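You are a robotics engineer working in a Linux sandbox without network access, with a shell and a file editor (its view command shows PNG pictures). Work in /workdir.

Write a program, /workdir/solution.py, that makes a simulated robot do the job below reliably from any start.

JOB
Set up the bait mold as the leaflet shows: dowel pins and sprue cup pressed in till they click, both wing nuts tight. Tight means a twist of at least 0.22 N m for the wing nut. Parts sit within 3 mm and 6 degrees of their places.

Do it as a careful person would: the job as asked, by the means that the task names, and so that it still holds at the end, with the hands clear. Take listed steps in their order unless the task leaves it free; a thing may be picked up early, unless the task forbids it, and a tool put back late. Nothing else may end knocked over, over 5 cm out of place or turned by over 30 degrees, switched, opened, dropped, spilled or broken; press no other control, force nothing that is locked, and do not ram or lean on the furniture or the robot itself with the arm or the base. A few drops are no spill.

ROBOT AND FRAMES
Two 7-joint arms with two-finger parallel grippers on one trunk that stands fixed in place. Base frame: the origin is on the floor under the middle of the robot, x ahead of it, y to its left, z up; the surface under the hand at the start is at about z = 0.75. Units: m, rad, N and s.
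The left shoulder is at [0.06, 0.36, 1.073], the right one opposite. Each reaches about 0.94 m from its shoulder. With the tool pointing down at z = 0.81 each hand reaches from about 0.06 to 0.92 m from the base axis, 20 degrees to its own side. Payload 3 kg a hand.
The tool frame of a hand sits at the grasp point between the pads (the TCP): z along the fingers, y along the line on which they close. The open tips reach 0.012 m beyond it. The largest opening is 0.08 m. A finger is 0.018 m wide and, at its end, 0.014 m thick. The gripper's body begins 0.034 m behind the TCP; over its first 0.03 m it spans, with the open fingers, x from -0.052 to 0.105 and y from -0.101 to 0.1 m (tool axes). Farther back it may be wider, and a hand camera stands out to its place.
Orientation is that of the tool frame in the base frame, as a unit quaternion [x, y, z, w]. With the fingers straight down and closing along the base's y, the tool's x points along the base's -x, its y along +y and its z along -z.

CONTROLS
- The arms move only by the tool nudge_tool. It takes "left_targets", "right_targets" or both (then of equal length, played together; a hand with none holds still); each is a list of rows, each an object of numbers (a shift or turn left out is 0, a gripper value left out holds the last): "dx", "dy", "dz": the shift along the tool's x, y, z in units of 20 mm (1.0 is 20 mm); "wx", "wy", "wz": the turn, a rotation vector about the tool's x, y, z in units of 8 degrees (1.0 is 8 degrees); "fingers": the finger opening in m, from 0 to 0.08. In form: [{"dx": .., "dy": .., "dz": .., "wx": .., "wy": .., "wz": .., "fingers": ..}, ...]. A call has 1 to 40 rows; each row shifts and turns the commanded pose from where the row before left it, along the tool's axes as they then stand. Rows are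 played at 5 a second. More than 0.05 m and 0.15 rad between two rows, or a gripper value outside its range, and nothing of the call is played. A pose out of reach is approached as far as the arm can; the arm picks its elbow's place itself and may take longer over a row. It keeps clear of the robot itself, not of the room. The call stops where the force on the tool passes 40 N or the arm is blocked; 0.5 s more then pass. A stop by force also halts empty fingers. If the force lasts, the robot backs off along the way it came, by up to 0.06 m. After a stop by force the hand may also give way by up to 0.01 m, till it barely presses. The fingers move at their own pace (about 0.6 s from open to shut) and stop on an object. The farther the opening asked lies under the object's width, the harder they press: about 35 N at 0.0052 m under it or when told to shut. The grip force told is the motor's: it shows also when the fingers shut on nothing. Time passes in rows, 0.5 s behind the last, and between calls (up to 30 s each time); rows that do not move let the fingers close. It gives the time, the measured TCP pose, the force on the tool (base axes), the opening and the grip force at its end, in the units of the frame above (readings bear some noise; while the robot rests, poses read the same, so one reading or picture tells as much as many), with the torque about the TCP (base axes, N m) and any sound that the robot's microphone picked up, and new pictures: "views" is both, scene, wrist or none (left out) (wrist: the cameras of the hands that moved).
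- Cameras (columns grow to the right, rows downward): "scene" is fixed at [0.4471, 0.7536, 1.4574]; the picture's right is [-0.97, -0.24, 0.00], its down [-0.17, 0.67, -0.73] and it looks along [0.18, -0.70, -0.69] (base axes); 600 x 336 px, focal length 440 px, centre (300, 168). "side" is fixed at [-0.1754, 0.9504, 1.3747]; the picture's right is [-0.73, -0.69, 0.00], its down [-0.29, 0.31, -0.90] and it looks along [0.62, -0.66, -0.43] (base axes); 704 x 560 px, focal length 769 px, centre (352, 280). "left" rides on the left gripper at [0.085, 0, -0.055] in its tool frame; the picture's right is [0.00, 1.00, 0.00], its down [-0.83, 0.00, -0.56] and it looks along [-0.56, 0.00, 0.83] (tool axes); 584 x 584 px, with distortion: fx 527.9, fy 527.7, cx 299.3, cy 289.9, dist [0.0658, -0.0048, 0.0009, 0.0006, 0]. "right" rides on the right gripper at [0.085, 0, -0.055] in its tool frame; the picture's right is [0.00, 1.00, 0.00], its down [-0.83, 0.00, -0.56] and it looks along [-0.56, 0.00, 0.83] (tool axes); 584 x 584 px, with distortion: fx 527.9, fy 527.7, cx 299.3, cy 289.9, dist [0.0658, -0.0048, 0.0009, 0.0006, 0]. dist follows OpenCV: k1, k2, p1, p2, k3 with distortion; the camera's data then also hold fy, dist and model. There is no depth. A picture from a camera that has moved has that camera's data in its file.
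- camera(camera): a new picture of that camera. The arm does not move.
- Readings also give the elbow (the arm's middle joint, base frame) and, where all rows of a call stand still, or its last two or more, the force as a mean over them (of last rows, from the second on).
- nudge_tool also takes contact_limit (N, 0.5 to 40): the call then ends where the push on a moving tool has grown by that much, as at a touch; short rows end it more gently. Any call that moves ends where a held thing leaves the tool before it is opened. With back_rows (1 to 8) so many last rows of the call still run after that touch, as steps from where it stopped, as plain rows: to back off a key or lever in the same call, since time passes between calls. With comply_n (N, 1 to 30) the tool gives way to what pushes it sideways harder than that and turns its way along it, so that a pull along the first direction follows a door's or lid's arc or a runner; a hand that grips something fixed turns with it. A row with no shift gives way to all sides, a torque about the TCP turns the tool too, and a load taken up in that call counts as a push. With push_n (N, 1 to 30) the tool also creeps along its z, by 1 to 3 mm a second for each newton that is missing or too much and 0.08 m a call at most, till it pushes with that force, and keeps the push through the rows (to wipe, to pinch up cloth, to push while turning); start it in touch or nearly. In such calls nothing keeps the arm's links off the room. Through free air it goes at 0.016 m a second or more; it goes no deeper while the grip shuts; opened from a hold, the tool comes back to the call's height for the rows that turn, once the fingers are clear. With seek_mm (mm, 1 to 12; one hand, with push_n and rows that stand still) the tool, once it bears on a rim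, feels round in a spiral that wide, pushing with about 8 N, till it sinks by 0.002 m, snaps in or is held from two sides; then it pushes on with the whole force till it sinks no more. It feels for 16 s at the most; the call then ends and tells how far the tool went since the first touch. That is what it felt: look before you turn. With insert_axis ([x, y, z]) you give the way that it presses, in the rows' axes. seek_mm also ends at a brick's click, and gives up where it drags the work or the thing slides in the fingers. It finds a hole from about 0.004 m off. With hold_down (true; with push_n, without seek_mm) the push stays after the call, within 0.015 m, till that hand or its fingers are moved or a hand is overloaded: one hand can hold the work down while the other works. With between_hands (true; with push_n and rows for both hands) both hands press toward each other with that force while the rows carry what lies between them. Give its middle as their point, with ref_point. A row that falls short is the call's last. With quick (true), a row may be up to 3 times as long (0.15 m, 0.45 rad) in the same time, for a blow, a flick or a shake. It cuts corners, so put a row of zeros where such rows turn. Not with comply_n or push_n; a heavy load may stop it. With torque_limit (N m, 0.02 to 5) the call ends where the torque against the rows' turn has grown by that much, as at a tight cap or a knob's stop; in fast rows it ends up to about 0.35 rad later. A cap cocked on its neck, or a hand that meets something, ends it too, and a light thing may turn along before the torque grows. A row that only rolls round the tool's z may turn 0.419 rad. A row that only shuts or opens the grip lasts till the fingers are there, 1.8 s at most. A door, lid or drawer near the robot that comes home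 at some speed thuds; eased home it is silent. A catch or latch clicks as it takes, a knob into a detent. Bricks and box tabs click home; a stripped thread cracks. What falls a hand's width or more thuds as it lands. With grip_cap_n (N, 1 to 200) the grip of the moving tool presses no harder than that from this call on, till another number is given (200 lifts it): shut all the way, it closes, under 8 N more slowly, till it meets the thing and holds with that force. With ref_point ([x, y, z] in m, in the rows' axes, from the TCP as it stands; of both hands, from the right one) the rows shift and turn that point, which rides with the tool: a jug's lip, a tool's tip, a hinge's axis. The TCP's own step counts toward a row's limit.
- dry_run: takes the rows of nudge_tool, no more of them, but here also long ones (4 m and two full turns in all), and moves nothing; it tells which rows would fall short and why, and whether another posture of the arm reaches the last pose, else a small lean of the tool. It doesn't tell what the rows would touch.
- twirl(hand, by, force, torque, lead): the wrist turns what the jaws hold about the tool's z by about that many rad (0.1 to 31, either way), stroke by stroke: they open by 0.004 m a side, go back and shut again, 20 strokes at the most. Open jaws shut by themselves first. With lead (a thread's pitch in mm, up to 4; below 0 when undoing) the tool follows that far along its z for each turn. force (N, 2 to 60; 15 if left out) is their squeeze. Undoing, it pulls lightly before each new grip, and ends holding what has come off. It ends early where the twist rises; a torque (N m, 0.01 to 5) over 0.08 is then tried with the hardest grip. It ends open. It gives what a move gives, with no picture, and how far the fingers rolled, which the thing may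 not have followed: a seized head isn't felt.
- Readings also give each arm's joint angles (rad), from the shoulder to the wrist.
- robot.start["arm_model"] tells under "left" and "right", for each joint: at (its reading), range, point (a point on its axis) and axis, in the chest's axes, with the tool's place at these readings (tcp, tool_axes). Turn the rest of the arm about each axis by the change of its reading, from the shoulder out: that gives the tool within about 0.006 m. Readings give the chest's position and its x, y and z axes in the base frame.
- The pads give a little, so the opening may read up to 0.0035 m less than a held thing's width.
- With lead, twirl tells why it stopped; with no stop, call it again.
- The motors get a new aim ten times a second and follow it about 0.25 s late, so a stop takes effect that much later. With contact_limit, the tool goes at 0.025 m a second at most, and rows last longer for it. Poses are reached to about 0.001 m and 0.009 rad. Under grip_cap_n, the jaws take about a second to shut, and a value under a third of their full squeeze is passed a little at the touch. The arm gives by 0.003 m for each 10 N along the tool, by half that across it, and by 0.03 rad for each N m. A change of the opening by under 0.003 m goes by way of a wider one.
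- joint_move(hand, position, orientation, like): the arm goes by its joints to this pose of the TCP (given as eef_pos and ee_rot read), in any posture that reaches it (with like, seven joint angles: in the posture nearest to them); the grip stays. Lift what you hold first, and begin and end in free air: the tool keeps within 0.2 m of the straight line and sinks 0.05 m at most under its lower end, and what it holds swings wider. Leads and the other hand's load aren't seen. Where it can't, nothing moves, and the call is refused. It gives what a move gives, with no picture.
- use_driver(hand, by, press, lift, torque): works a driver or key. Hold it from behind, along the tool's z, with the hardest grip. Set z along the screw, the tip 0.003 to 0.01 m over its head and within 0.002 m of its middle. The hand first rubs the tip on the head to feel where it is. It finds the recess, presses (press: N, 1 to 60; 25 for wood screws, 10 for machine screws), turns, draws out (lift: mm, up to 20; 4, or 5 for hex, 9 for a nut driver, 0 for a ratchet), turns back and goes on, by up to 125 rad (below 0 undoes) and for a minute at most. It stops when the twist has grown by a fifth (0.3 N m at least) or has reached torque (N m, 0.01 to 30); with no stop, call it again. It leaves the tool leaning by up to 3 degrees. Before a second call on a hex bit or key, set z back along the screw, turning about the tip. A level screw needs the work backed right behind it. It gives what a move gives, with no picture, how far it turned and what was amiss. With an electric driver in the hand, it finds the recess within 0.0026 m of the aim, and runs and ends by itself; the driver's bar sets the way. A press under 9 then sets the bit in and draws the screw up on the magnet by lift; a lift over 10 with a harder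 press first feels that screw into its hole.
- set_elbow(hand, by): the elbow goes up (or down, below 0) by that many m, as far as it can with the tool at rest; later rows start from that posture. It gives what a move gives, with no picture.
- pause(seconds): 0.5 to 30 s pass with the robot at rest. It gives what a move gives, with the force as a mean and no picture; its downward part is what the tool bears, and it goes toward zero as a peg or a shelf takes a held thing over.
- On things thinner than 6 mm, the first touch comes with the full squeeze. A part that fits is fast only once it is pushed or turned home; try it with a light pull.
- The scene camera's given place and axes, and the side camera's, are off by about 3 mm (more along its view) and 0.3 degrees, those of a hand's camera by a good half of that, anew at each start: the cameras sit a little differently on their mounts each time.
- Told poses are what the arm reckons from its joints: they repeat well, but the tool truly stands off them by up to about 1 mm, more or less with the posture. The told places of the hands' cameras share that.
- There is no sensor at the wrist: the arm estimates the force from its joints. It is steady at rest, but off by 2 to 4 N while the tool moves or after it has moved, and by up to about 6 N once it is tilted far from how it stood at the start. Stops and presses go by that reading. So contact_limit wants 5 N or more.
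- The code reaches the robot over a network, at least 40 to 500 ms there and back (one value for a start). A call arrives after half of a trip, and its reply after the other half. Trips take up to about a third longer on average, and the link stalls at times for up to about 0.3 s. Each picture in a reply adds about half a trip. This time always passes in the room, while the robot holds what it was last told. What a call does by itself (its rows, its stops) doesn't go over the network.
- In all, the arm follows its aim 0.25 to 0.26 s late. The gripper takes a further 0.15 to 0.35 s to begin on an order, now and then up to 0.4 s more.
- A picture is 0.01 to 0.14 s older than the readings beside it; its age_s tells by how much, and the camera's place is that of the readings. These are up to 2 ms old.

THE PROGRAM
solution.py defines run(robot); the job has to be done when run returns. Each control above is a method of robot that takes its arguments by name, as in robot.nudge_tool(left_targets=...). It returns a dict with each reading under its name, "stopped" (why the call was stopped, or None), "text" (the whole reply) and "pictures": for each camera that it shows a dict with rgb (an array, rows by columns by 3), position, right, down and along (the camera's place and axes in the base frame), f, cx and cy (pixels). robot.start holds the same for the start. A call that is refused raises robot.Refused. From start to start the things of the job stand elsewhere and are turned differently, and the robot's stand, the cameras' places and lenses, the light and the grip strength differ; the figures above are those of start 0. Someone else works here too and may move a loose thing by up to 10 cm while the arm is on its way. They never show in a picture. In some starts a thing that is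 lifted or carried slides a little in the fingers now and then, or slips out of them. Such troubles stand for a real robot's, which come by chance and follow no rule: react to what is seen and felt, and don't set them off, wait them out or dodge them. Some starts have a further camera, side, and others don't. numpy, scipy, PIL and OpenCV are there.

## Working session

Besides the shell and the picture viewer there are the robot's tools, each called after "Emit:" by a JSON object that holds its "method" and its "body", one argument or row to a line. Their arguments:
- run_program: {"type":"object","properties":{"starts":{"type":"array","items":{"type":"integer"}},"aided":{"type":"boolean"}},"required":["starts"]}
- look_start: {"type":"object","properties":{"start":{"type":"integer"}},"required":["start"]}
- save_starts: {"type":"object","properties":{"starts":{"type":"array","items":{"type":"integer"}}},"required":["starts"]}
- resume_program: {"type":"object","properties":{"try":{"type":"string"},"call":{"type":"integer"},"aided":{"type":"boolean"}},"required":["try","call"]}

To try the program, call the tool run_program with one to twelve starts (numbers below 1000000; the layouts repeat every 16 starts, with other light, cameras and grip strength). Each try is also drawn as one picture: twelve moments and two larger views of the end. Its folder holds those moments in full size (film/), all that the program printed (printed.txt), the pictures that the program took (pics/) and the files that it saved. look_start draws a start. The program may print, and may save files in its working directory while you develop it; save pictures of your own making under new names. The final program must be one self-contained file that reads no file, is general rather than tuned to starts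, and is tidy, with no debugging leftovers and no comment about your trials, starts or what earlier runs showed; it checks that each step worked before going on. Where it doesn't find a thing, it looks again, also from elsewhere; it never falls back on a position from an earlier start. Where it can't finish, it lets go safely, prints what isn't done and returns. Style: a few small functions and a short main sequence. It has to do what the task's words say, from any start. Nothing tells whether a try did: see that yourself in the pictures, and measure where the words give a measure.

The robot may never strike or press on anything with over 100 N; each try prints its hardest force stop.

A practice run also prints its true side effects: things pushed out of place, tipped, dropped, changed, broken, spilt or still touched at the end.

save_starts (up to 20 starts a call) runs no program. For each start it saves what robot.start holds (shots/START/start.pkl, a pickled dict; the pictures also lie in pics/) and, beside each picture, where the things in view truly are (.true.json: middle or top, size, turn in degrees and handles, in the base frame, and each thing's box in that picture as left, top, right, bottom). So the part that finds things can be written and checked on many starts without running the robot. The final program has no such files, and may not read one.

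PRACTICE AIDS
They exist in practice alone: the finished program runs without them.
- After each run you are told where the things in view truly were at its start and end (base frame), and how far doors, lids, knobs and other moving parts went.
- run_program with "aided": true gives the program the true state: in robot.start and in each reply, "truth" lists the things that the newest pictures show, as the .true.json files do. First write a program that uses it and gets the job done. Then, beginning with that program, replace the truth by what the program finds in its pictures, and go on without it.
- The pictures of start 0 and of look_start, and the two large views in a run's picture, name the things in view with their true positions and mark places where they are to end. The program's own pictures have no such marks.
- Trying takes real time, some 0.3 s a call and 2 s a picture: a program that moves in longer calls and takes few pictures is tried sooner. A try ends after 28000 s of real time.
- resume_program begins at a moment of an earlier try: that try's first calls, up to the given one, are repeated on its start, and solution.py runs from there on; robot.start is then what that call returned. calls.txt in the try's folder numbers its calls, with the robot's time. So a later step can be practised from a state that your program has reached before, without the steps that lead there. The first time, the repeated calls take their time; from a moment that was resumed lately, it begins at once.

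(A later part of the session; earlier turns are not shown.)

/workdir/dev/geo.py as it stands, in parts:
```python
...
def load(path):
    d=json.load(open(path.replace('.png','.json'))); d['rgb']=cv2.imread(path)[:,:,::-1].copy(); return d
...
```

Emit:
{"method": "run_program", "body": {
  "starts": [110,112,114,109,19,25,6,11],
  "aided": true
}}

```text
start 110: the program ran to its end; ended at 2214 s after 700 calls; force stops 0; side effects: none; picture: runs/026_start110/film.png
truly, at the start (base frame, m): thick core rod middle [0.588, 0.134, 0.777], turned -90.0 degrees; thin core rod middle [0.588, 0.178, 0.776], turned -90.0 degrees; thin core rod middle [0.588, 0.046, 0.776], turned -90.0 degrees; thick core rod middle [0.588, 0.09, 0.777], turned -90.0 degrees; mold top middle [0.728, -0.1, 0.786], turned -90.0 degrees; dowel pin middle [0.45, -0.212, 0.762], turned -47.0 degrees; dowel pin middle [0.708, -0.243, 0.772], turned -98.0 degrees; wing nut middle [0.5, -0.209, 0.771], turned -89.0 degrees; wing nut middle [0.657, -0.434, 0.761], turned -9.0 degrees; sprue cup middle [0.446, -0.071, 0.764], turned -178.0 degrees; bait mold middle [0.591, -0.1, 0.786], turned -90.0 degrees; mold work board middle [0.633, -0.1, 0.762], turned -90.0 degrees
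truly, at the end (base frame, m): thick core rod middle [0.588, 0.134, 0.777], turned -90.0 degrees; thin core rod middle [0.588, 0.11, 0.779], turned -1.0 degrees; thin core rod middle [0.569, -0.117, 0.786], turned -90.0 degrees; thick core rod middle [0.588, 0.091, 0.777], turned -90.0 degrees; mold top middle [0.728, -0.1, 0.786], turned -90.0 degrees; dowel pin middle [0.583, -0.251, 0.772], turned 72.0 degrees; dowel pin middle [0.611, -0.18, 0.785], turned -63.0 degrees; wing nut middle [0.5, -0.209, 0.771], turned -89.0 degrees; wing nut middle [0.657, -0.434, 0.761], turned -9.0 degrees; sprue cup middle [0.446, -0.071, 0.764], turned -178.0 degrees
left dowel pin: the dowel pin slipped out of the fingers (test)
left dowel pin: the fingers met something above the dowel pin
left dowel pin: the fingers did not close on the dowel pin
left dowel pin: the dowel pin is not where it was
left dowel pin: the dowel pin is not where it was
SKIP left dowel pin
right thin core rod: the thin core rod slipped out of the fingers (test)
left thin core rod: the thin core rod slipped out of the fingers (test)
left thin core rod: the fingers met something above the thin core rod
left thin core rod: the fingers met something above the thin core rod
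left thin core rod: the fingers met something above the thin core rod
left thin core rod: the fingers met something above the thin core rod
SKIP left thin core rod
right thick core rod: the fingers met something above the thick core rod
right thick core rod: the fingers met something above the thick core rod
right thick core rod: the fingers met something above the thick core rod
right thick core rod: the fingers met something above the thick core rod
right thick core rod: the fingers met something above the thick core rod
SKIP right thick core rod
left thick core rod: the fingers met something above the thick core rod
left thick core rod: the fingers met something above the thick core rod
left thick core rod: the fingers met something above the thick core rod
left thick core rod: the fingers met something above the thick core rod
left thick core rod: the fingers met something above the thick core rod
SKIP left thick core rod
mold top: no mold top is to be found
mold top: no mold top is to be found
SKIP mold top
Not done: right wing nut, left wing nut, sprue cup
clock 2213.7 calls 700 pics 241 MB 357

start 112: the program ran to its end; ended at 1203 s after 515 calls; force stops 0; side effects: none; picture: runs/026_start112/film.png
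truly, at the start (base frame, m): thick core rod middle [0.588, 0.334, 0.777], turned -90.0 degrees; thin core rod middle [0.588, 0.378, 0.776], turned -90.0 degrees; thin core rod middle [0.588, 0.246, 0.776], turned -90.0 degrees; thick core rod middle [0.588, 0.29, 0.777], turned -90.0 degrees; mold top middle [0.717, 0.185, 0.784], turned -93.0 degrees; dowel pin middle [0.452, 0.081, 0.762], turned -112.0 degrees; dowel pin middle [0.5, 0.166, 0.772], turned 58.0 degrees; wing nut middle [0.642, -0.192, 0.771], turned 90.0 degrees; wing nut middle [0.476, -0.104, 0.761], turned 122.0 degrees; sprue cup middle [0.749, -0.108, 0.774], turned 132.0 degrees; bait mold middle [0.591, 0.1, 0.786], turned -90.0 degrees; mold work board middle [0.633, 0.1, 0.762], turned -90.0 degrees
truly, at the end (base frame, m): thick core rod middle [0.568, 0.151, 0.786], turned -90.0 degrees; thin core rod middle [0.568, 0.117, 0.786], turned -89.0 degrees; thin core rod middle [0.568, 0.083, 0.786], turned -89.0 degrees; thick core rod middle [0.568, 0.05, 0.786], turned -2.0 degrees; mold top middle [0.588, 0.1, 0.804], turned -90.0 degrees; dowel pin middle [0.611, 0.18, 0.786], turned 155.0 degrees; dowel pin middle [0.611, 0.02, 0.785], turned 44.0 degrees; wing nut middle [0.58, 0.18, 0.811], turned 49.0 degrees; wing nut middle [0.58, 0.02, 0.811], turned 126.0 degrees; sprue cup middle [0.612, 0.1, 0.804], turned 74.0 degrees
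right dowel pin: the dowel pin slipped out of the fingers (test)
left dowel pin: the dowel pin slipped out of the fingers (test)
right thick core rod: the thick core rod slipped out of the fingers (test)
left wing nut: the wing nut slipped out of the fingers (test)
The mold is set up.
clock 1203.1 calls 515 pics 102 MB 338

start 114: the program ran to its end; ended at 1295 s after 426 calls; force stops 0; side effects: none; picture: runs/026_start114/film.png
truly, at the start (base frame, m): thick core rod middle [0.638, 0.284, 0.777], turned -90.0 degrees; thin core rod middle [0.638, 0.328, 0.776], turned -90.0 degrees; thin core rod middle [0.638, 0.196, 0.776], turned -90.0 degrees; thick core rod middle [0.638, 0.24, 0.777], turned -90.0 degrees; mold top middle [0.778, 0.05, 0.786], turned -90.0 degrees; dowel pin middle [0.822, -0.168, 0.772], turned -101.0 degrees; dowel pin middle [0.759, -0.243, 0.772], turned 115.0 degrees; wing nut middle [0.547, 0.109, 0.771], turned 35.0 degrees; wing nut middle [0.678, -0.27, 0.761], turned 27.0 degrees; sprue cup middle [0.566, 0.064, 0.774], turned 106.0 degrees; bait mold middle [0.641, 0.05, 0.786], turned -90.0 degrees; mold work board middle [0.683, 0.05, 0.762], turned -90.0 degrees
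truly, at the end (base frame, m): thick core rod middle [0.618, -0.001, 0.786], turned -90.0 degrees; thin core rod middle [0.618, 0.033, 0.786], turned -89.0 degrees; thin core rod middle [0.618, 0.067, 0.786], turned -90.0 degrees; thick core rod middle [0.626, 0.044, 0.794], turned 93.0 degrees; mold top middle [0.774, 0.05, 0.786], turned -90.0 degrees; dowel pin middle [0.661, -0.03, 0.786], turned -56.0 degrees; dowel pin middle [0.661, 0.13, 0.786], turned 118.0 degrees; wing nut middle [0.547, 0.109, 0.771], turned 35.0 degrees; wing nut middle [0.678, -0.27, 0.761], turned 27.0 degrees; sprue cup middle [0.725, 0.187, 0.774], turned 155.0 degrees
left dowel pin: the dowel pin slipped out of the fingers
right thin core rod: the thin core rod slipped out of the fingers (test)
left thin core rod: the thin core rod slipped out of the fingers (test)
right thick core rod: the thick core rod slipped out of the fingers (test)
left thick core rod: there is no way to take hold of the thick core rod
left thick core rod: there is no way to take hold of the thick core rod
left thick core rod: there is no way to take hold of the thick core rod
left thick core rod: there is no way to take hold of the thick core rod
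left thick core rod: there is no way to take hold of the thick core rod
SKIP left thick core rod
mold top: the right thin core rod does not lie in its groove
mold top: the right thin core rod does not lie in its groove
mold top: the mold top does not go in
mold top: the right thin core rod does not lie in its groove
mold top: the mold top does not go in
SKIP mold top
Not done: right wing nut, left wing nut, sprue cup
clock 1294.5 calls 426 pics 139 MB 359

start 109: the program ran to its end; ended at 682 s after 311 calls; force stops 1, the hardest at 44 N; side effects: mold nut1 is still touched; picture: runs/026_start109/film.png
truly, at the start (base frame, m): thick core rod middle [0.538, 0.284, 0.777], turned -90.0 degrees; thin core rod middle [0.538, 0.328, 0.776], turned -90.0 degrees; thin core rod middle [0.538, 0.196, 0.776], turned -90.0 degrees; thick core rod middle [0.538, 0.24, 0.777], turned -90.0 degrees; mold top middle [0.657, 0.11, 0.786], turned 77.0 degrees; dowel pin middle [0.5, -0.084, 0.772], turned 135.0 degrees; dowel pin middle [0.496, -0.247, 0.772], turned 88.0 degrees; wing nut middle [0.424, -0.181, 0.761], turned -71.0 degrees; wing nut middle [0.407, 0.02, 0.761], turned -90.0 degrees; sprue cup middle [0.444, 0.137, 0.774], turned -109.0 degrees; bait mold middle [0.541, 0.05, 0.786], turned -90.0 degrees; mold work board middle [0.583, 0.05, 0.762], turned -90.0 degrees; leaflet middle [0.87, 0.125, 0.883], turned -92.0 degrees
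truly, at the end (base frame, m): thick core rod middle [0.518, 0.101, 0.786], turned -90.0 degrees; thin core rod middle [0.519, 0.067, 0.786], turned -90.0 degrees; thin core rod middle [0.518, 0.033, 0.786], turned -91.0 degrees; thick core rod middle [0.519, -0.001, 0.786], turned -90.0 degrees; mold top middle [0.538, 0.05, 0.804], turned -90.0 degrees; dowel pin middle [0.561, -0.03, 0.785], turned 178.0 degrees; dowel pin middle [0.561, 0.13, 0.785], turned 145.0 degrees; wing nut middle [0.424, -0.181, 0.761], turned -71.0 degrees; wing nut middle [0.367, 0.016, 0.761], turned -63.0 degrees; sprue cup middle [0.444, 0.137, 0.774], turned -109.0 degrees; bait mold middle [0.541, 0.05, 0.786], turned -90.0 degrees; mold work board middle [0.583, 0.05, 0.762], turned -90.0 degrees
right dowel pin: the dowel pin slipped out of the fingers (test)
left thin core rod: the thin core rod slipped out of the fingers (test)
right thick core rod: the thick core rod slipped out of the fingers (test)
mold top: the mold top slipped out of the fingers (test)
Stopped: row 3 steps farther than a row can; nothing moved
Stopped: the left arm was stopped on its way
Not done: right wing nut, left wing nut, sprue cup
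clock 681.6 calls 310 pics 82 MB 335

start 19: the program ran to its end; ended at 1297 s after 557 calls; force stops 0; side effects: none; picture: runs/026_start19/film.png
truly, at the start (base frame, m): thick core rod middle [0.638, 0.234, 0.777], turned -90.0 degrees; thin core rod middle [0.638, 0.278, 0.776], turned -90.0 degrees; thin core rod middle [0.638, 0.146, 0.776], turned -90.0 degrees; thick core rod middle [0.638, 0.19, 0.777], turned -90.0 degrees; mold top middle [0.731, -0.325, 0.777], turned -135.0 degrees; dowel pin middle [0.517, -0.182, 0.762], turned 162.0 degrees; dowel pin middle [0.776, -0.133, 0.772], turned 40.0 degrees; wing nut middle [0.558, -0.299, 0.771], turned 5.0 degrees; wing nut middle [0.846, -0.145, 0.761], turned -86.0 degrees; sprue cup middle [0.529, -0.071, 0.764], turned -106.0 degrees; bait mold middle [0.641, 0.0, 0.786], turned -90.0 degrees; mold work board middle [0.683, 0.0, 0.762], turned -90.0 degrees
truly, at the end (base frame, m): thick core rod middle [0.618, 0.051, 0.786], turned -89.0 degrees; thin core rod middle [0.618, 0.017, 0.786], turned -89.0 degrees; thin core rod middle [0.618, -0.017, 0.786], turned -91.0 degrees; thick core rod middle [0.618, -0.051, 0.786], turned -90.0 degrees; mold top middle [0.637, 0.0, 0.804], turned -90.0 degrees; dowel pin middle [0.66, 0.08, 0.785], turned 150.0 degrees; dowel pin middle [0.661, -0.08, 0.785], turned 79.0 degrees; wing nut middle [0.629, 0.08, 0.811], turned -30.0 degrees; wing nut middle [0.63, -0.08, 0.811], turned -55.0 degrees; sprue cup middle [0.661, 0.001, 0.804], turned -114.0 degrees
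right dowel pin: the dowel pin slipped out of the fingers (test)
left dowel pin: the dowel pin slipped out of the fingers (test)
right thin core rod: the thin core rod slipped out of the fingers (test)
left thick core rod: the thick core rod slipped out of the fingers (test)
mold top: the mold top slipped out of the fingers (test)
left wing nut: the wing nut is not where it was
The mold is set up.
clock 1297.1 calls 557 pics 113 MB 335

start 25: the program ran to its end; ended at 1298 s after 516 calls; force stops 0; side effects: none; picture: runs/026_start25/film.png
truly, at the start (base frame, m): thick core rod middle [0.588, 0.234, 0.777], turned -90.0 degrees; thin core rod middle [0.588, 0.278, 0.776], turned -90.0 degrees; thin core rod middle [0.588, 0.146, 0.776], turned -90.0 degrees; thick core rod middle [0.588, 0.19, 0.777], turned -90.0 degrees; mold top middle [0.728, 0.0, 0.786], turned -90.0 degrees; dowel pin middle [0.457, 0.015, 0.762], turned -63.0 degrees; dowel pin middle [0.589, -0.325, 0.762], turned 112.0 degrees; wing nut middle [0.581, -0.16, 0.771], turned 61.0 degrees; wing nut middle [0.685, -0.3, 0.771], turned -113.0 degrees; sprue cup middle [0.661, -0.146, 0.774], turned 144.0 degrees; bait mold middle [0.591, 0.0, 0.786], turned -90.0 degrees; mold work board middle [0.633, 0.0, 0.762], turned -90.0 degrees
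truly, at the end (base frame, m): thick core rod middle [0.569, -0.051, 0.786], turned -90.0 degrees; thin core rod middle [0.569, 0.017, 0.786], turned -91.0 degrees; thin core rod middle [0.569, -0.017, 0.786], turned -91.0 degrees; thick core rod middle [0.592, 0.005, 0.794], turned 100.0 degrees; mold top middle [0.73, -0.004, 0.786], turned -90.0 degrees; dowel pin middle [0.611, -0.08, 0.785], turned -92.0 degrees; dowel pin middle [0.611, 0.08, 0.785], turned 138.0 degrees; wing nut middle [0.581, -0.16, 0.771], turned 61.0 degrees; wing nut middle [0.685, -0.3, 0.771], turned -113.0 degrees; sprue cup middle [0.661, -0.146, 0.774], turned 144.0 degrees
right thin core rod: the thin core rod slipped out of the fingers (test)
left thin core rod: the thin core rod slipped out of the fingers (test)
right thick core rod: the thick core rod slipped out of the fingers (test)
right thick core rod: the left thin core rod does not lie in its groove
left thin core rod: there is no way to take hold of the thin core rod
left thin core rod: there is no way to take hold of the thin core rod
left thin core rod: there is no way to take hold of the thin core rod
left thin core rod: the fingers met something above the thin core rod
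SKIP left thin core rod
left thick core rod: there is no way to take hold of the thick core rod
left thick core rod: there is no way to take hold of the thick core rod
left thick core rod: there is no way to take hold of the thick core rod
left thick core rod: there is no way to take hold of the thick core rod
left thick core rod: there is no way to take hold of the thick core rod
SKIP left thick core rod
mold top: the mold top does not go in
mold top: the mold top does not go in
mold top: the mold top does not go in
mold top: the mold top does not go in
mold top: the mold top does not go in
SKIP mold top
Not done: right wing nut, left wing nut, sprue cup
clock 1297.5 calls 516 pics 142 MB 341

start 6: the program ran to its end; ended at 1187 s after 512 calls; force stops 0; side effects: none; picture: runs/026_start6/film.png
truly, at the start (base frame, m): thick core rod middle [0.588, 0.334, 0.777], turned -90.0 degrees; thin core rod middle [0.588, 0.378, 0.776], turned -90.0 degrees; thin core rod middle [0.588, 0.246, 0.776], turned -90.0 degrees; thick core rod middle [0.588, 0.29, 0.777], turned -90.0 degrees; mold top middle [0.728, 0.1, 0.786], turned -90.0 degrees; dowel pin middle [0.801, -0.062, 0.762], turned -124.0 degrees; dowel pin middle [0.483, 0.169, 0.762], turned 100.0 degrees; wing nut middle [0.639, -0.114, 0.771], turned -95.0 degrees; wing nut middle [0.445, -0.052, 0.761], turned -43.0 degrees; sprue cup middle [0.455, 0.098, 0.764], turned -177.0 degrees; bait mold middle [0.591, 0.1, 0.786], turned -90.0 degrees; mold work board middle [0.633, 0.1, 0.762], turned -90.0 degrees; leaflet middle [0.945, 0.145, 0.883], turned -82.0 degrees
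truly, at the end (base frame, m): thick core rod middle [0.568, 0.152, 0.786], turned -90.0 degrees; thin core rod middle [0.568, 0.117, 0.786], turned -90.0 degrees; thin core rod middle [0.568, 0.084, 0.786], turned -91.0 degrees; thick core rod middle [0.568, 0.05, 0.786], turned -90.0 degrees; mold top middle [0.588, 0.101, 0.804], turned -90.0 degrees; dowel pin middle [0.611, 0.181, 0.785], turned -110.0 degrees; dowel pin middle [0.611, 0.021, 0.785], turned 71.0 degrees; wing nut middle [0.58, 0.021, 0.811], turned -142.0 degrees; wing nut middle [0.58, 0.181, 0.811], turned -68.0 degrees; sprue cup middle [0.612, 0.101, 0.804], turned -144.0 degrees
right thin core rod: the thin core rod slipped out of the fingers (test)
right thick core rod: the thick core rod slipped out of the fingers (test)
left thick core rod: the thick core rod slipped out of the fingers (test)
left wing nut: the wing nut slipped out of the fingers (test)
The mold is set up.
clock 1187.1 calls 512 pics 97 MB 335

start 11: the program ran to its end; ended at 675 s after 247 calls; force stops 1, the hardest at 42 N; side effects: mold top is still touched; picture: runs/026_start11/film.png
truly, at the start (base frame, m): thick core rod middle [0.688, 0.284, 0.777], turned -90.0 degrees; thin core rod middle [0.688, 0.328, 0.776], turned -90.0 degrees; thin core rod middle [0.688, 0.196, 0.776], turned -90.0 degrees; thick core rod middle [0.688, 0.24, 0.777], turned -90.0 degrees; mold top middle [0.838, 0.208, 0.782], turned 80.0 degrees; dowel pin middle [0.887, -0.039, 0.762], turned -137.0 degrees; dowel pin middle [0.565, -0.111, 0.762], turned 125.0 degrees; wing nut middle [0.711, -0.281, 0.761], turned 8.0 degrees; wing nut middle [0.594, 0.027, 0.771], turned 154.0 degrees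; sprue cup middle [0.542, -0.057, 0.764], turned 57.0 degrees; bait mold middle [0.691, 0.05, 0.786], turned -90.0 degrees; mold work board middle [0.733, 0.05, 0.762], turned -90.0 degrees
truly, at the end (base frame, m): thick core rod middle [0.615, 0.265, 0.768], turned 30.0 degrees; thin core rod middle [0.668, 0.067, 0.786], turned -90.0 degrees; thin core rod middle [0.668, 0.033, 0.786], turned -89.0 degrees; thick core rod middle [0.689, 0.169, 0.773], turned 105.0 degrees; mold top middle [0.839, 0.265, 0.778], turned 133.0 degrees; dowel pin middle [0.711, 0.13, 0.785], turned -155.0 degrees; dowel pin middle [0.711, -0.03, 0.785], turned 130.0 degrees; wing nut middle [0.711, -0.281, 0.761], turned 8.0 degrees; wing nut middle [0.594, 0.027, 0.771], turned 154.0 degrees; sprue cup middle [0.542, -0.057, 0.764], turned 57.0 degrees; mold work board middle [0.733, 0.05, 0.762], turned -90.0 degrees; bait mold middle [0.691, 0.05, 0.786], turned -90.0 degrees; leaflet middle [1.052, 0.023, 0.883], turned -82.0 degrees
right dowel pin: the dowel pin slipped out of the fingers (test)
right thick core rod: the thick core rod slipped out of the fingers (test)
right thick core rod: there is no way to take hold of the thick core rod
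right thick core rod: there is no way to take hold of the thick core rod
right thick core rod: there is no way to take hold of the thick core rod
right thick core rod: there is no way to take hold of the thick core rod
SKIP right thick core rod
left thick core rod: there is no way to take hold of the thick core rod
left thick core rod: the thick core rod slipped out of the fingers (test)
left thick core rod: there is no way to take hold of the thick core rod
left thick core rod: there is no way to take hold of the thick core rod
left thick core rod: there is no way to take hold of the thick core rod
SKIP left thick core rod
Stopped: row 3 steps farther than a row can; nothing moved
Stopped: the left arm was stopped on its way
Not done: mold top, right wing nut, left wing nut, sprue cup
clock 674.5 calls 246 pics 92 MB 335
```

```bash
cd /workdir; tail -22 runs/026_start109/log.txt | cut -c1-230; echo; tail -14 runs/026_start11/log.txt | cut -c1-230; tail -8 runs/026_start109/calls.txt | cut -c1-400;  tail -6 runs/026_start11/calls.txt | cut -c1-400
```

```text
 612.0 c277  measure_mold e68 m982/0.87 [538.4  50.  785.8] t0 y-0 d[-0.   0.2  0.3 -0.   0.1  0. ] vs t mold [-2.6  0.   3.3] t0 
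 612.0 c277  check e69 m121/0.43 [489.7  33.5 785.8] t0 y-1 d[ 0.1  0.4 -0.  -0.  -0.1 -1.3] vs re rod [ 1.1 -0.2 -0.2] t0
 612.0 c277  check e70 m170/0.59 [489.7  67.1 785.8] t0 y0 d[-0.   0.   0.   0.  -0.   0.4] vs re rod [ 0.1  0.3 -0.1] t0
 612.0 c277  check e71 m147/0.59 [489.7  -1.2 785.8] t0 y-0 d[ 0.2 -0.3  0.  -0.   0.  -0. ] vs re rod [ 0.1 -0.2 -0.2] t0
 612.0 c277  check e72 m144/0.49 [490.2 100.5 785.9] t0 y0 d[ 0.4 -0.6  0.  -0.  -0.   0.5] vs re rod [ 0.6 -0.3 -0.1] t0
 618.4 c278  refine e73 m831/0.78 [642.8 110.  773.6] t8 y152 d[ 0.7  0.4 -0.   0.  -0.1 -4. ] vs ld top [ 0.8  0.4 -0.9] t8
 624.4 c283      l {'contact_limit': 6} z805.6 F [-2.2, 0.4, -1.1] Tz -0.05 gap 0.032  
 625.7 c284      l {'contact_limit': 6} z802.2 F [0.3, -0.3, -1.1] Tz -0.11 gap 0.032  
 628.1 c286  pick_up gap 13.9 
 633.9 c287  measure_load e74 m398/0.63 [539.4  49.5 828.3] t0 y0 d[ 1.3  0.5  0.4  0.1  0.2 -0.2] vs ld top [ 0.5 -0.6 -0.1] t0 held [ 2.1  9.3 28.8] steady m398/0.63 slid m399/0.63 
 637.2 c291  line_up level 814.6 off [-0.  -0.1  0.3  0.1 -0.1  0. ] 
 642.5 c292      l {'contact_limit': 7} z815.3 F [-1.8, 0.8, -3.2] Tz -0.1 gap 0.0139  stopped in row 21 (left hand): the force on the tool changed by as muc
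 653.6 c296  check e75 m2010/0.70 [538.2  49.7 785.5] t0 y-0 d[-0.2 -0.3 -0.3 -0.1  0.  -0. ] vs ld top [ 0.2 -0.3 -0.8] t0
 653.6 c296  ===== right wing nut
 658.0 c297  second_thoughts wing nut 1v e76 m186/0.55 [407.6  20.2 749.5] t0 y90 d[ 1.  -0.3  0.1 -0.2 -0.2 -0.1] vs ng nut [ 0.5  0.2 -1. ] t0 
 662.5 c298  second_thoughts wing nut 2v e77 m363/0.55 [407.3  20.1 749.6] t0 y90 d[ 0.8 -0.3  0.1  0.1 -0.   0.1] vs ng nut [ 0.3  0.1 -0.9] t0 
 662.5 c300  choose wing nut -> left gap 38 open 56 pick lean 0 head 0; put lean 0 head -90 goal [530.2 -30.  807.3] t0 y-0 
 669.2 c301  refine e78 m259/0.55 [407.3  20.2 749.6] t0 y90 d[-0.   0.1  0.   0.   0.  -3.7] vs ng nut [ 0.3  0.2 -0.9] t0
 674.1 c305      l {'contact_limit': 6} z770.1 F [-1.0, -0.3, -0.3] Tz 0.07 gap 0.056  
 675.6 c306      l {'contact_limit': 6} z765.9 F [-1.3, -0.7, -1.0] Tz -0.15 gap 0.056  
 678.3 c308  pick_up gap 38.2 
 681.6 c310      l {} z762.0 F [-0.1, 0.7, 0.3] Tz -0.15 gap 0.0382  stopped in row 9 (left hand): the force on the tool passed its limit at 44 N (the readings are from after the stop); the commanded pose is now the measured one

 634.4 c227  TROUBLE there is no way to take hold of the thick core rod
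 634.4 c227  SKIP
 634.4 c227  ===== mold top
 639.7 c228  second_thoughts mold top 1v e70 m689/0.68 [837.6 204.2 764.2] t3 y170 d[ 0.3 -0.9 -3.8 -2.7  0.1  1.7] vs ld top [-0.4 -3.  -0.1] t2 
 644.1 c229  second_thoughts mold top 2v e71 m1354/0.64 [837.3 204.2 764.2] t3 y170 d[-0.  -0.9 -3.8 -2.7  0.5  1.7] vs ld top [-0.6 -3.  -0.2] t2 
 644.1 c231  choose mold top -> left gap 52 open 70 pick lean 10 head -10; put lean 10 head 180 goal [687.2  47.7 786.3] t0 y-0 
 650.5 c232  measure_mold e72 m1545/0.65 [687.2  47.8 786.5] t0 y-0 d[ 0.   0.1  0.2  0.  -0.2  0. ] vs t mold [-3.8 -2.2  4. ] t0 
 650.5 c232  check e73 m200/0.58 [638.6  30.2 786.4] t0 y1 d[ 0.1 -0.8 -0.1 -0.  -0.   1. ] vs re rod [ 0.  -2.4  0.5] t0
 650.5 c232  check e74 m192/0.57 [638.9  64.5 786.5] t0 y-0 d[ 0.3 -0.4 -0.   0.   0.  -0. ] vs re rod [ 0.3 -2.6  0.5] t0
 657.6 c233  refine e75 m440/0.62 [837.3 204.2 764.2] t3 y170 d[-0.   0.1  0.   0.2  0.   0. ] vs ld top [-0.6 -3.  -0.1] t2
 665.7 c241      l {'contact_limit': 6} z797.2 F [0.7, -0.6, 0.8] Tz -0.06 gap 0.0693  
 667.2 c242      l {'contact_limit': 6} z792.6 F [1.3, -0.6, 1.6] Tz 0.04 gap 0.0693  
 670.2 c244  pick_up gap 51.9 
 674.5 c246      l {} z793.7 F [0.4, -3.7, 1.9] Tz 0.04 gap 0.0528  stopped in row 12 (left hand): the force on the tool passed its limit at 42 N (the readings are from after the stop); the commanded pose is now the measured one
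303 671.0 s nudge_tool
304 671.7 s nudge_tool
305 674.1 s nudge_tool
306 675.6 s nudge_tool
307 677.2 s nudge_tool
308 678.3 s nudge_tool
309 679.2 s nudge_tool
310 681.6 s nudge_tool
241 665.7 s nudge_tool
242 667.2 s nudge_tool
243 668.9 s nudge_tool
244 670.2 s nudge_tool
245 671.2 s nudge_tool
246 674.5 s nudge_tool
```

```bash
cd /workdir; awk '/DROP/{f=1} f' runs/026_start110/log.txt | grep -vE "line_up|measure_" | cut -c1-190 | head -42; echo ....; awk '/===== mold top/{f=1} f' runs/026_start110/log.txt | cut -c1-150 | head -30
```

```text
 212.8 c75   DROP dowel pin [ 448.9 -211.   810.1] t0 y1
 215.7 c77   TROUBLE the dowel pin slipped out of the fingers (test)
 218.6 c79   ===== left dowel pin
 233.0 c82   search 
        dowel pin m175/0.63 [ 466.2 -223.9  755.7] t90 y55 (8s)
 244.7 c83   second_thoughts dowel pin 1v e13 m17/0.27 [ 467.5 -223.2  755.6] t90 y61 d[ 1.3  0.7 -0.  -0.  -0.1  0.7] vs el pin [0.5 1.8 0.6] t90 
 249.4 c84   second_thoughts dowel pin 2v e14 m91/0.40 [ 466.9 -222.9  755.6] t90 y55 d[ 0.7  1.  -0.1  0.1  0.  -4.9] vs el pin [-0.1  2.1  0.6] t90 
 249.4 c84   choose dowel pin -> None 
 249.4 c84   choose dowel pin -> None 
 249.4 c86   choose dowel pin -> right gap 8 open 26 pick lean 50 head 145; put lean 33 head 60 goal [ 583.7 -249.   773.7] t172 y-30 
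 257.0 c87   refine e15 m124/0.69 [ 466.3 -223.5  755.6] t90 y55 d[-0.7 -0.5 -0.  -0.   0.  -0.3] vs el pin [-0.7  1.5  0.6] t90
 264.4 c92       r {'contact_limit': 6} z771.7 F [1.2, -0.4, -0.3] Tz 0.24 gap 0.0261  
 267.1 c93       r {'contact_limit': 6} z765.3 F [0.6, -1.1, -0.1] Tz 0.23 gap 0.0261  stopped in row 9 (right hand): the force on the tool changed by as muc
 270.3 c95   pick_up gap 8.6 
 279.7 c97       r {'contact_limit': 5} z786.0 F [1.9, 0.8, 1.0] Tz -0.11 gap 0.0086  stopped in row 16 (right hand): the force on the tool changed by as mu
 285.4 c100  second_thoughts dowel pin 1v e16 m115/0.62 [ 583.  -250.5  773.5] t0 y-1 d[-1.1 -1.8  0.2 -0.  -0.4 -1.1] vs el pin [0.  0.5 1.5] t180 
 290.0 c101  second_thoughts dowel pin 2v e17 m197/0.59 [ 583.  -250.4  773.5] t0 y0 d[-1.1 -1.7  0.2 -0.4 -0.1  0.3] vs el pin [-0.   0.6  1.5] t180 
 290.0 c103  choose dowel pin -> right gap 8 open 26 pick lean 0 head 45; put lean 0 head 75 goal [610.1 -18.6 792. ] t0 y30 
 295.9 c104  refine e18 m89/0.51 [ 582.7 -251.3  773.5] t0 y1 d[-0.2 -0.8  0.   0.1  0.1  0.9] vs el pin [-0.3 -0.3  1.5] t180
 308.0 c112      r {'contact_limit': 6} z818.2 F [2.0, 1.5, -0.8] Tz -0.11 gap 0.0264  
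 309.4 c113  TROUBLE the fingers met something above the dowel pin
 309.4 c113  ===== left dowel pin
 311.0 c114  second_thoughts dowel pin 1v e19 m169/0.56 [ 582.6 -251.2  773.6] t1 y1 d[-0.2  0.1  0.3  0.4 -0.6  1.4] vs el pin [-0.4 -0.2  1.6] t180 
 315.7 c115  second_thoughts dowel pin 2v e20 m250/0.56 [ 583.  -250.6  773.5] t0 y10 d[ 0.3  0.7  0.2  0.1 -0.4  9.9] vs el pin [0.  0.4 1.5] t180 
 315.7 c116     dry right right hand would fall short: row 2 (row 2: joint 5, 6 at its end (1 is at the shoulder); short by 0.007 m and 0.192 rad; another posture of the arm reaches the 
 315.7 c117     dry right right hand would fall short: row 1 (row 1: joint 5, 6 at its end (1 is at the shoulder); short by 0.007 m and 0.052 rad; another posture of the arm reaches the 
 315.7 c118     dry right right hand would fall short: row 2 (row 2: joint 5, 6 at its end (1 is at the shoulder); short by 0.004 m and 0.14 rad; another posture of the arm reaches the l
 315.7 c119     dry right right hand would fall short: row 2 (row 2: joint 5, 6 at its end (1 is at the shoulder); short by 0.006 m and 0.192 rad; another posture of the arm reaches the 
 315.7 c120     dry right right hand would fall short: row 2 (row 2: joint 5, 6 at its end (1 is at the shoulder); short by 0.005 m and 0.14 rad; another posture of the arm reaches the l
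 315.7 c121     dry right right hand would fall short: row 1 (row 1: joint 5, 6 at its end (1 is at the shoulder); short by 0.006 m and 0.07 rad; another posture of the arm reaches the l
 315.7 c122     dry right right hand would fall short: row 3, 4 (row 3: joint 5, 6 at its end (1 is at the shoulder); short by 0.005 m and 0.279 rad; another posture of the arm reaches t
 315.7 c123     dry right right hand would fall short: row 1 (row 1: joint 5, 6 at its end (1 is at the shoulder); short by 0.008 m and 0.105 rad; another posture of the arm reaches the 
 315.7 c124     dry right right hand would fall short: row 2 (row 2: joint 5, 6 at its end (1 is at the shoulder); short by 0.006 m and 0.262 rad; another posture of the arm reaches the 
 315.7 c125     dry right right hand would fall short: row 1 (row 1: joint 5, 6 at its end (1 is at the shoulder); short by 0.004 m and 0.07 rad; another posture of the arm reaches the l
 315.7 c126     dry right right hand would fall short: row 3 (row 3: joint 5, 6 at its end (1 is at the shoulder); short by 0.005 m and 0.244 rad; another posture of the arm reaches the 
 315.7 c127     dry right right hand would fall short: row 2 (row 2: joint 5, 6 at its end (1 is at the shoulder); short by 0.004 m and 0.105 rad; another posture of the arm reaches the 
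 315.7 c128     dry right right hand would fall short: row 1 (row 1: joint 5, 6 at its end (1 is at the shoulder); short by 0.007 m and 0.14 rad; another posture of the arm reaches the l
 315.7 c129     dry right right hand would fall short: row 1 (row 1: joint 5, 6 at its end (1 is at the shoulder); short by 0.007 m and 0.035 rad; another posture of the arm reaches the 
 315.7 c131  choose dowel pin -> right gap 8 open 26 pick lean 5 head 100; put lean 5 head 75 goal [610.1 -18.6 792. ] t0 y-15 
 326.1 c132  refine e21 m0/0.00 [ 583.  -250.6  773.5] t0 y10 d[ 0.  0.  0. -0.  0.  0.] vs el pin [0.  0.4 1.5] t180
 329.2 c133  second_thoughts dowel pin 1v e22 m73/0.58 [ 582.9 -248.7  773.3] t0 y4 d[-0.1 -0.6  0.  -0.2 -0.2  3.7] vs el pin [-0.1  2.3  1.3] t180 
 334.1 c134  second_thoughts dowel pin 2v e23 m156/0.59 [ 583.3 -250.2  773.4] t0 y-1 d[ 0.3  0.4  0.1 -0.2 -0.2 -0.6] vs el pin [0.3 0.8 1.4] t180 
....
1794.5 c625  ===== mold top
1802.4 c627  second_thoughts mold top 1v e126 m-10/0.61 [ 745.1 -109.7  761.3] t3 y176 d[ 3.7 -1.9  0.5 -1.5 -2.   2.4] vs ld top [16.5 -9.3 -7.1] t0 
1804.4 c628  second_thoughts mold top 2v e127 m-17/0.61 [ 718.3 -120.8  772. ] t4 y2 d[ 0.9  5.   2.9  1.  -3.6  8.5] vs ld top [-10.7 -21.2   3.6] t0
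1810.0 c631  search  (7s)
1810.0 c631  search  (7s)
1846.1 c641  search 
        thick core rod m108/0.43 [559.2 132.7 778. ] t1 y0
        thin core rod m62/0.40 [559.1 109.3 779.7] t0 y0
        mold top m108/0.60 [ 731.9 -103.9  765.6] t3 y2
        sprue cup m86/0.62 [445.3 -71.5 750.6] t1 y2
        wing nut m51/0.45 [ 501.  -209.9  760.8] t0 y79
        dowel pin m40/0.42 [561.4  87.3 776.6] t90 y88 (25s)
1878.1 c643  second_thoughts mold top 1v e128 m-1/0.60 [ 713.7 -120.2  769.1] t1 y4 d[-0.5  1.4  0.4  0.6 -0.1  0.9] vs ld top [-14.4 -20.5   0.7] t0 
1880.0 c644  second_thoughts mold top 2v e129 m2/0.81 [739.9 -85.4 760.9] t1 y1 d[ 2.1  0.5  0.1 -0.1 -1.   0.9] vs ld top [11.6 14.6 -7.5] t0 
1880.0 c644  search  (22s)
1925.5 c654  search 
        thick core rod m93/0.39 [559.1  91.1 777.8] t1 y-0
        thin core rod m29/0.37 [559.  108.2 779.9] t1 y-4
        sprue cup m326/0.60 [445.2 -71.9 750.3] t1 y-2
        dowel pin m83/0.56 [560.9 129.7 779.3] t90 y90 (33s)
1925.5 c654  search  (31s)
1982.3 c665  search 
        sprue cup m239/0.57 [445.3 -71.8 750.4] t0 y8
        dowel pin m35/0.51 [560.2 129.4 778.3] t90 y90 (40s)
1982.3 c665  search  (35s)
1982.3 c665  TROUBLE no mold top is to be found
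1982.3 c665  ===== mold top
2034.5 c675  search 
        thick core rod m116/0.43 [559.2 132.6 778.1] t1 y0
        thick core rod m80/0.39 [559.1  90.  778.1] t1 y0
```

```bash
cd /workdir; python3 dev/ev.py 26_110 18w 21w 126w 127w 128w 129w 126 128; python3 - <<'EOF'
import json,glob
d='/workdir/runs/026_start110'
import os; print(os.listdir(d)); print(open(d+'/calls.txt').read().split('\n')[100:116])
EOF
grep -c "dry " runs/02[456]_*/log.txt | tr '\n' ' '
```

```text
['log.txt', 'film', 'calls.txt', 'solution.py', 'printed.txt', 'ev.pkl', 'pics', 'film.png']
['101 290.0 s nudge_tool', '102 292.0 s dry_run', '103 292.4 s dry_run', '104 295.9 s nudge_tool', '105 298.4 s nudge_tool', '106 299.5 s nudge_tool', '107 300.6 s nudge_tool', '108 301.7 s nudge_tool', '109 302.7 s nudge_tool', '110 303.8 s nudge_tool', '111 304.9 s nudge_tool', '112 308.0 s nudge_tool', '113 309.4 s nudge_tool', '114 311.0 s nudge_tool', '115 315.7 s nudge_tool', '116 317.9 s dry_run']
runs/024_start100/log.txt:3 runs/024_start101/log.txt:0 runs/024_start102/log.txt:0 runs/024_start103/log.txt:0 runs/024_start104/log.txt:0 runs/024_start105/log.txt:0 runs/024_start106/log.txt:0 runs/024_start107/log.txt:0 runs/025_start108/log.txt:0 runs/025_start109/log.txt:0 runs/025_start110/log.txt:0 runs/025_start111/log.txt:0 runs/025_start112/log.txt:0 runs/025_start113/log.txt:2 runs/025_start114/log.txt:0 runs/025_start115/log.txt:0 runs/026_start109/log.txt:0 runs/026_start11/log.txt:0 runs/026_start110/log.txt:14 runs/026_start112/log.txt:0 runs/026_start114/log.txt:0 runs/026_start19/log.txt:0 runs/026_start25/log.txt:0 runs/026_start6/log.txt:0 
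```

View /workdir/v/a.png

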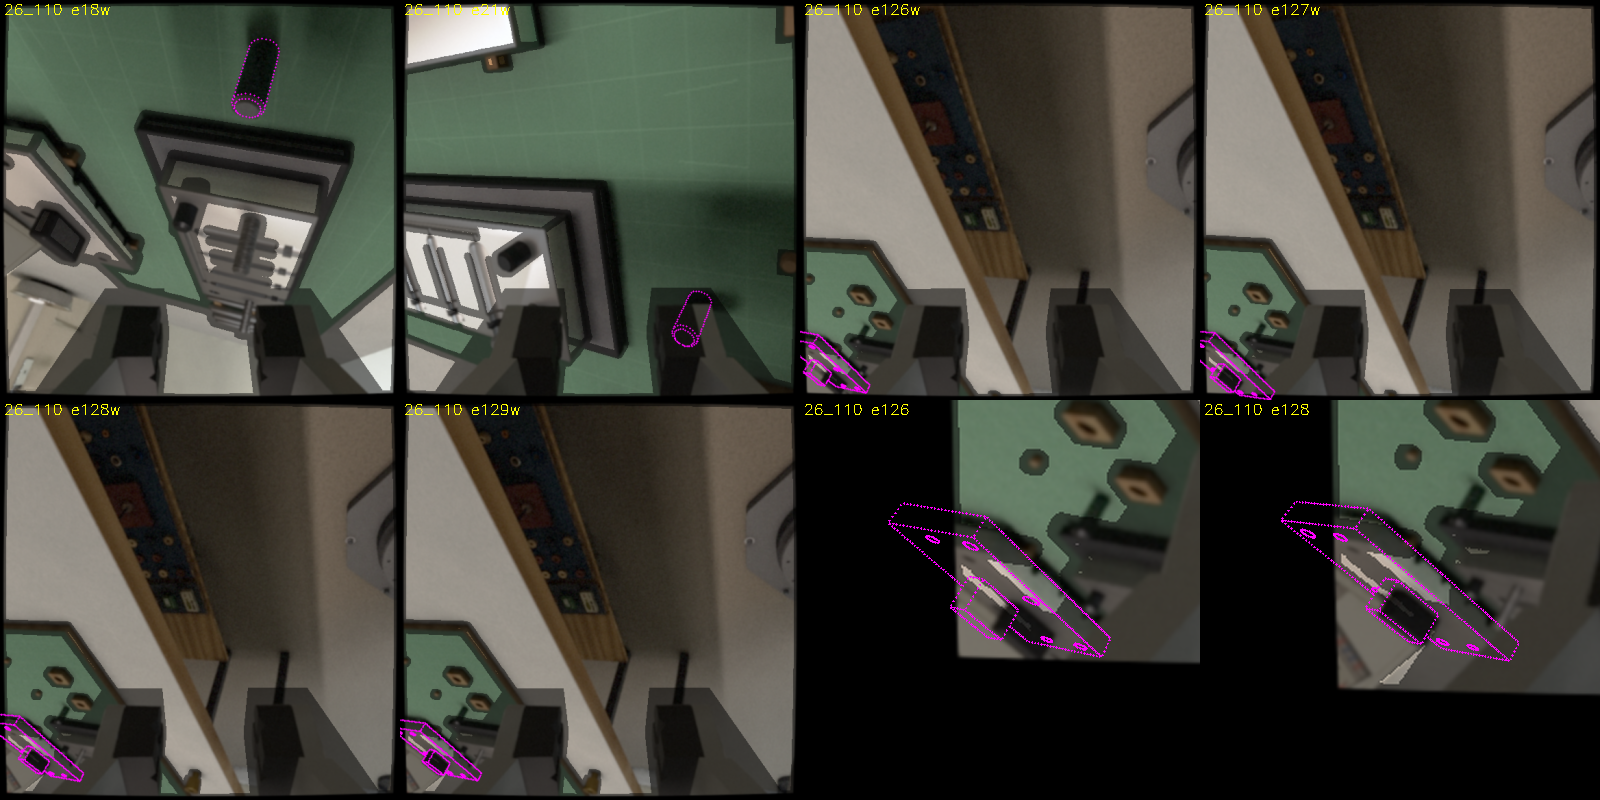

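```bash
cd /workdir; cat > solution.py <<'EOF'
import numpy as np
np.set_printoptions(suppress=True, precision=2, linewidth=200)
def show(tag, r): print(tag, r['clock'], np.array(r['right_eef_pos']), np.array(r['right_ee_rot']), 'q', np.array(r['right_joint angles']), 'elbow', np.array(r['right_elbow']), r.get('stopped'))
def run(robot):
    r = robot.start; print(list(r.keys())); show('now', r); print(r['text'][:900])
    r = robot.nudge_tool(right_targets=[{'dz': -2}] * 5); show('up', r); print(r['text'][:700])
    for like in ([0.0, -0.3, 0, 2.2, 0, 1.2, 0],):
        try:
            r = robot.joint_move(hand='right', position=[0.3, -0.5, 1.1], orientation=[0, 1, 0, 0], like=like); show('jm', r); print(r['text'][:500])
        except robot.Refused as e: print('refused', e)
EOF
python3 - <<'EOF'
import pickle,numpy as np
np.set_printoptions(suppress=True, precision=2, linewidth=200)
for s in (0,1,2,14):
    st=pickle.load(open(f'/workdir/shots/{s}/start.pkl','rb'))
    print(s, np.array(st['left_joint angles']), np.array(st['left_eef_pos']), np.array(st['right_joint angles']), np.array(st['right_eef_pos']))
m=st['arm_model']['right']; print({k:(np.array(v).round(2).tolist() if k!='about' else v) for k,v in m.items()}); print(st['arm_model']['left']['range'])
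EOF
```

```text
0 [ 0.04 -0.65  0.01  2.63 -0.    1.16  0.04] [0.41 0.35 1.09] [ 0.41  0.49  0.09  1.52 -0.04  1.13  0.51] [ 0.67 -0.04  1.02]
1 [ 0.41 -0.08  0.09  2.19  0.01  1.04  0.49] [0.51 0.11 1.06] [ 0.11 -0.21  0.08  2.4   0.02  0.96  0.18] [ 0.52 -0.27  1.04]
2 [ 0.07 -0.21  0.08  2.43  0.02  0.93  0.14] [0.51 0.29 1.03] [ 0.07  0.03  0.04  2.03 -0.    1.08  0.11] [ 0.61 -0.3   1.07]
14 [ 0.48 -0.06  0.12  2.28  0.01  0.92  0.59] [0.48 0.08 1.02] [ 0.05 -0.47  0.08  2.53  0.04  1.08  0.1 ] [ 0.45 -0.3   1.08]Traceback (most recent call last):
  File "<stdin>", line 6, in <module>
numpy._core._exceptions._UFuncOutputCastingError: Cannot cast ufunc 'multiply' output from dtype('float64') to dtype('bool') with casting rule 'same_kind'
```

Emit:
{"method": "resume_program", "body": {
  "try": "026_start110",
  "call": 113,
  "aided": true
}}

```text
start 110: the program ran to its end; ended at 316 s after 2 calls; force stops 0; side effects: none; picture: runs/027_start110/film.png
truly, at the start (base frame, m): thick core rod middle [0.588, 0.134, 0.777], turned -90.0 degrees; thin core rod middle [0.588, 0.178, 0.776], turned -90.0 degrees; thin core rod middle [0.588, 0.046, 0.776], turned -90.0 degrees; thick core rod middle [0.588, 0.09, 0.777], turned -90.0 degrees; mold top middle [0.728, -0.1, 0.786], turned -90.0 degrees; dowel pin middle [0.45, -0.212, 0.762], turned -47.0 degrees; dowel pin middle [0.708, -0.243, 0.772], turned -98.0 degrees; wing nut middle [0.5, -0.209, 0.771], turned -89.0 degrees; wing nut middle [0.657, -0.434, 0.761], turned -9.0 degrees; sprue cup middle [0.446, -0.071, 0.764], turned -178.0 degrees; bait mold middle [0.591, -0.1, 0.786], turned -90.0 degrees; mold work board middle [0.633, -0.1, 0.762], turned -90.0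 degrees
truly, at the end (base frame, m): thick core rod middle [0.588, 0.134, 0.777], turned -90.0 degrees; thin core rod middle [0.588, 0.178, 0.776], turned -90.0 degrees; thin core rod middle [0.588, 0.046, 0.776], turned -90.0 degrees; thick core rod middle [0.588, 0.09, 0.777], turned -90.0 degrees; mold top middle [0.728, -0.1, 0.786], turned -90.0 degrees; dowel pin middle [0.583, -0.251, 0.772], turned 72.0 degrees; dowel pin middle [0.611, -0.18, 0.785], turned -63.0 degrees; wing nut middle [0.5, -0.209, 0.771], turned -89.0 degrees; wing nut middle [0.657, -0.434, 0.761], turned -9.0 degrees; sprue cup middle [0.446, -0.071, 0.764], turned -178.0 degrees
rm_model']
now 309.4 [ 0.57 -0.21  0.82] [-0.6   0.79  0.08  0.13] q [-0.01  0.72  0.17  1.72 -2.85 -0.57  1.73] elbow [ 0.33 -0.35  1.26] None
clock: 309.4
left_eef_pos: [0.2993, 0.5007, 1.0994]
left_ee_rot: [0.0, 1.0, -0.001, -0.001]
left_force: [-0.6, -0.7, -0.4]
left_torque: [0.13, -0.1, -0.1]
left_finger_gap: 0.0799
left_finger_force: 0.0
left_joint angles: [-0.494, -0.923, -0.031, 2.763, -0.026, 1.304, -0.506]
left_elbow: [-0.1199, 0.2662, 1.3291]
right_eef_pos: [0.5729, -0.2115, 0.8168]
right_ee_rot: [-0.596, 0.788, 0.078, 0.133]
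right_force: [2.4, 1.1, 0.3]
right_torque: [-0.09, 0.25, -0.12]
right_finger_gap: 0.0264
right_finger_force: 0.0
right_joint angles: [-0.005, 0.717, 0.173, 1.724, -2.852, -0.572, 1.73]
right_elbow: [0.329, -0.3471, 1.258]
right hand out of reach, approached as far as the arm can: row 3 (row 3: joint 5, 6 at its end (1 is at the shoulder); short by 0.003 m and 0.07 rad)
right joints allow a turn about the tool's z of: [0.349, -5.236]
chest position: [-0.0, -0.0001, 1.073]
chest axes: [[1.0, -0.000
up 310.5 [ 0.57 -0.22  0.83] [-0.59  0.79  0.08  0.14] q [-0.02  0.66  0.18  1.77 -2.84 -0.57  1.71] elbow [ 0.32 -0.35  1.27] None
clock: 310.5
left_eef_pos: [0.299, 0.5006, 1.0995]
left_ee_rot: [0.0, 1.0, 0.0, -0.001]
left_force: [-0.2, -0.9, 0.3]
left_torque: [0.14, -0.07, -0.04]
left_finger_gap: 0.0799
left_finger_force: 0.0
left_joint angles: [-0.494, -0.923, -0.031, 2.763, -0.026, 1.304, -0.506]
left_elbow: [-0.1189, 0.2658, 1.3291]
right_eef_pos: [0.568, -0.2165, 0.8343]
right_ee_rot: [-0.595, 0.788, 0.076, 0.14]
right_force: [1.8, 1.4, 0.2]
right_torque: [-0.18, 0.18, -0.19]
right_finger_gap: 0.0264
right_finger_force: 0.1
right_joint angles: [-0.023, 0.661, 0.178, 1.772, -2.836, -0.572, 1.71]
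right_elbow: [0.319, -0.3511, 1.2719]
right hand out of reach, approached as far as the arm can: row 1 (row 1: joint 5, 6
jm 315.5 [ 0.3 -0.5  1.1] [ 0.  1. -0. -0.] q [-0.53 -0.92  0.01  2.76  0.    1.3  -0.52] elbow [-0.11 -0.26  1.33] None
clock: 315.5
left_eef_pos: [0.2992, 0.5007, 1.0994]
left_ee_rot: [0.0, 1.0, 0.0, -0.001]
left_force: [-0.1, -0.2, 0.6]
left_torque: [0.09, -0.05, -0.02]
left_finger_gap: 0.0799
left_finger_force: 0.0
left_joint angles: [-0.494, -0.923, -0.031, 2.765, -0.026, 1.304, -0.506]
left_elbow: [-0.1199, 0.2661, 1.329]
right_eef_pos: [0.2998, -0.5002, 1.1]
right_ee_rot: [0.003, 1.0, -0.002, -0.002]
right_force: [1.2, 0.7, -1.3]
right_torque: [-0.04, 0.08, -0.12]
right_finger_gap: 0.0264
right_finger_force
```

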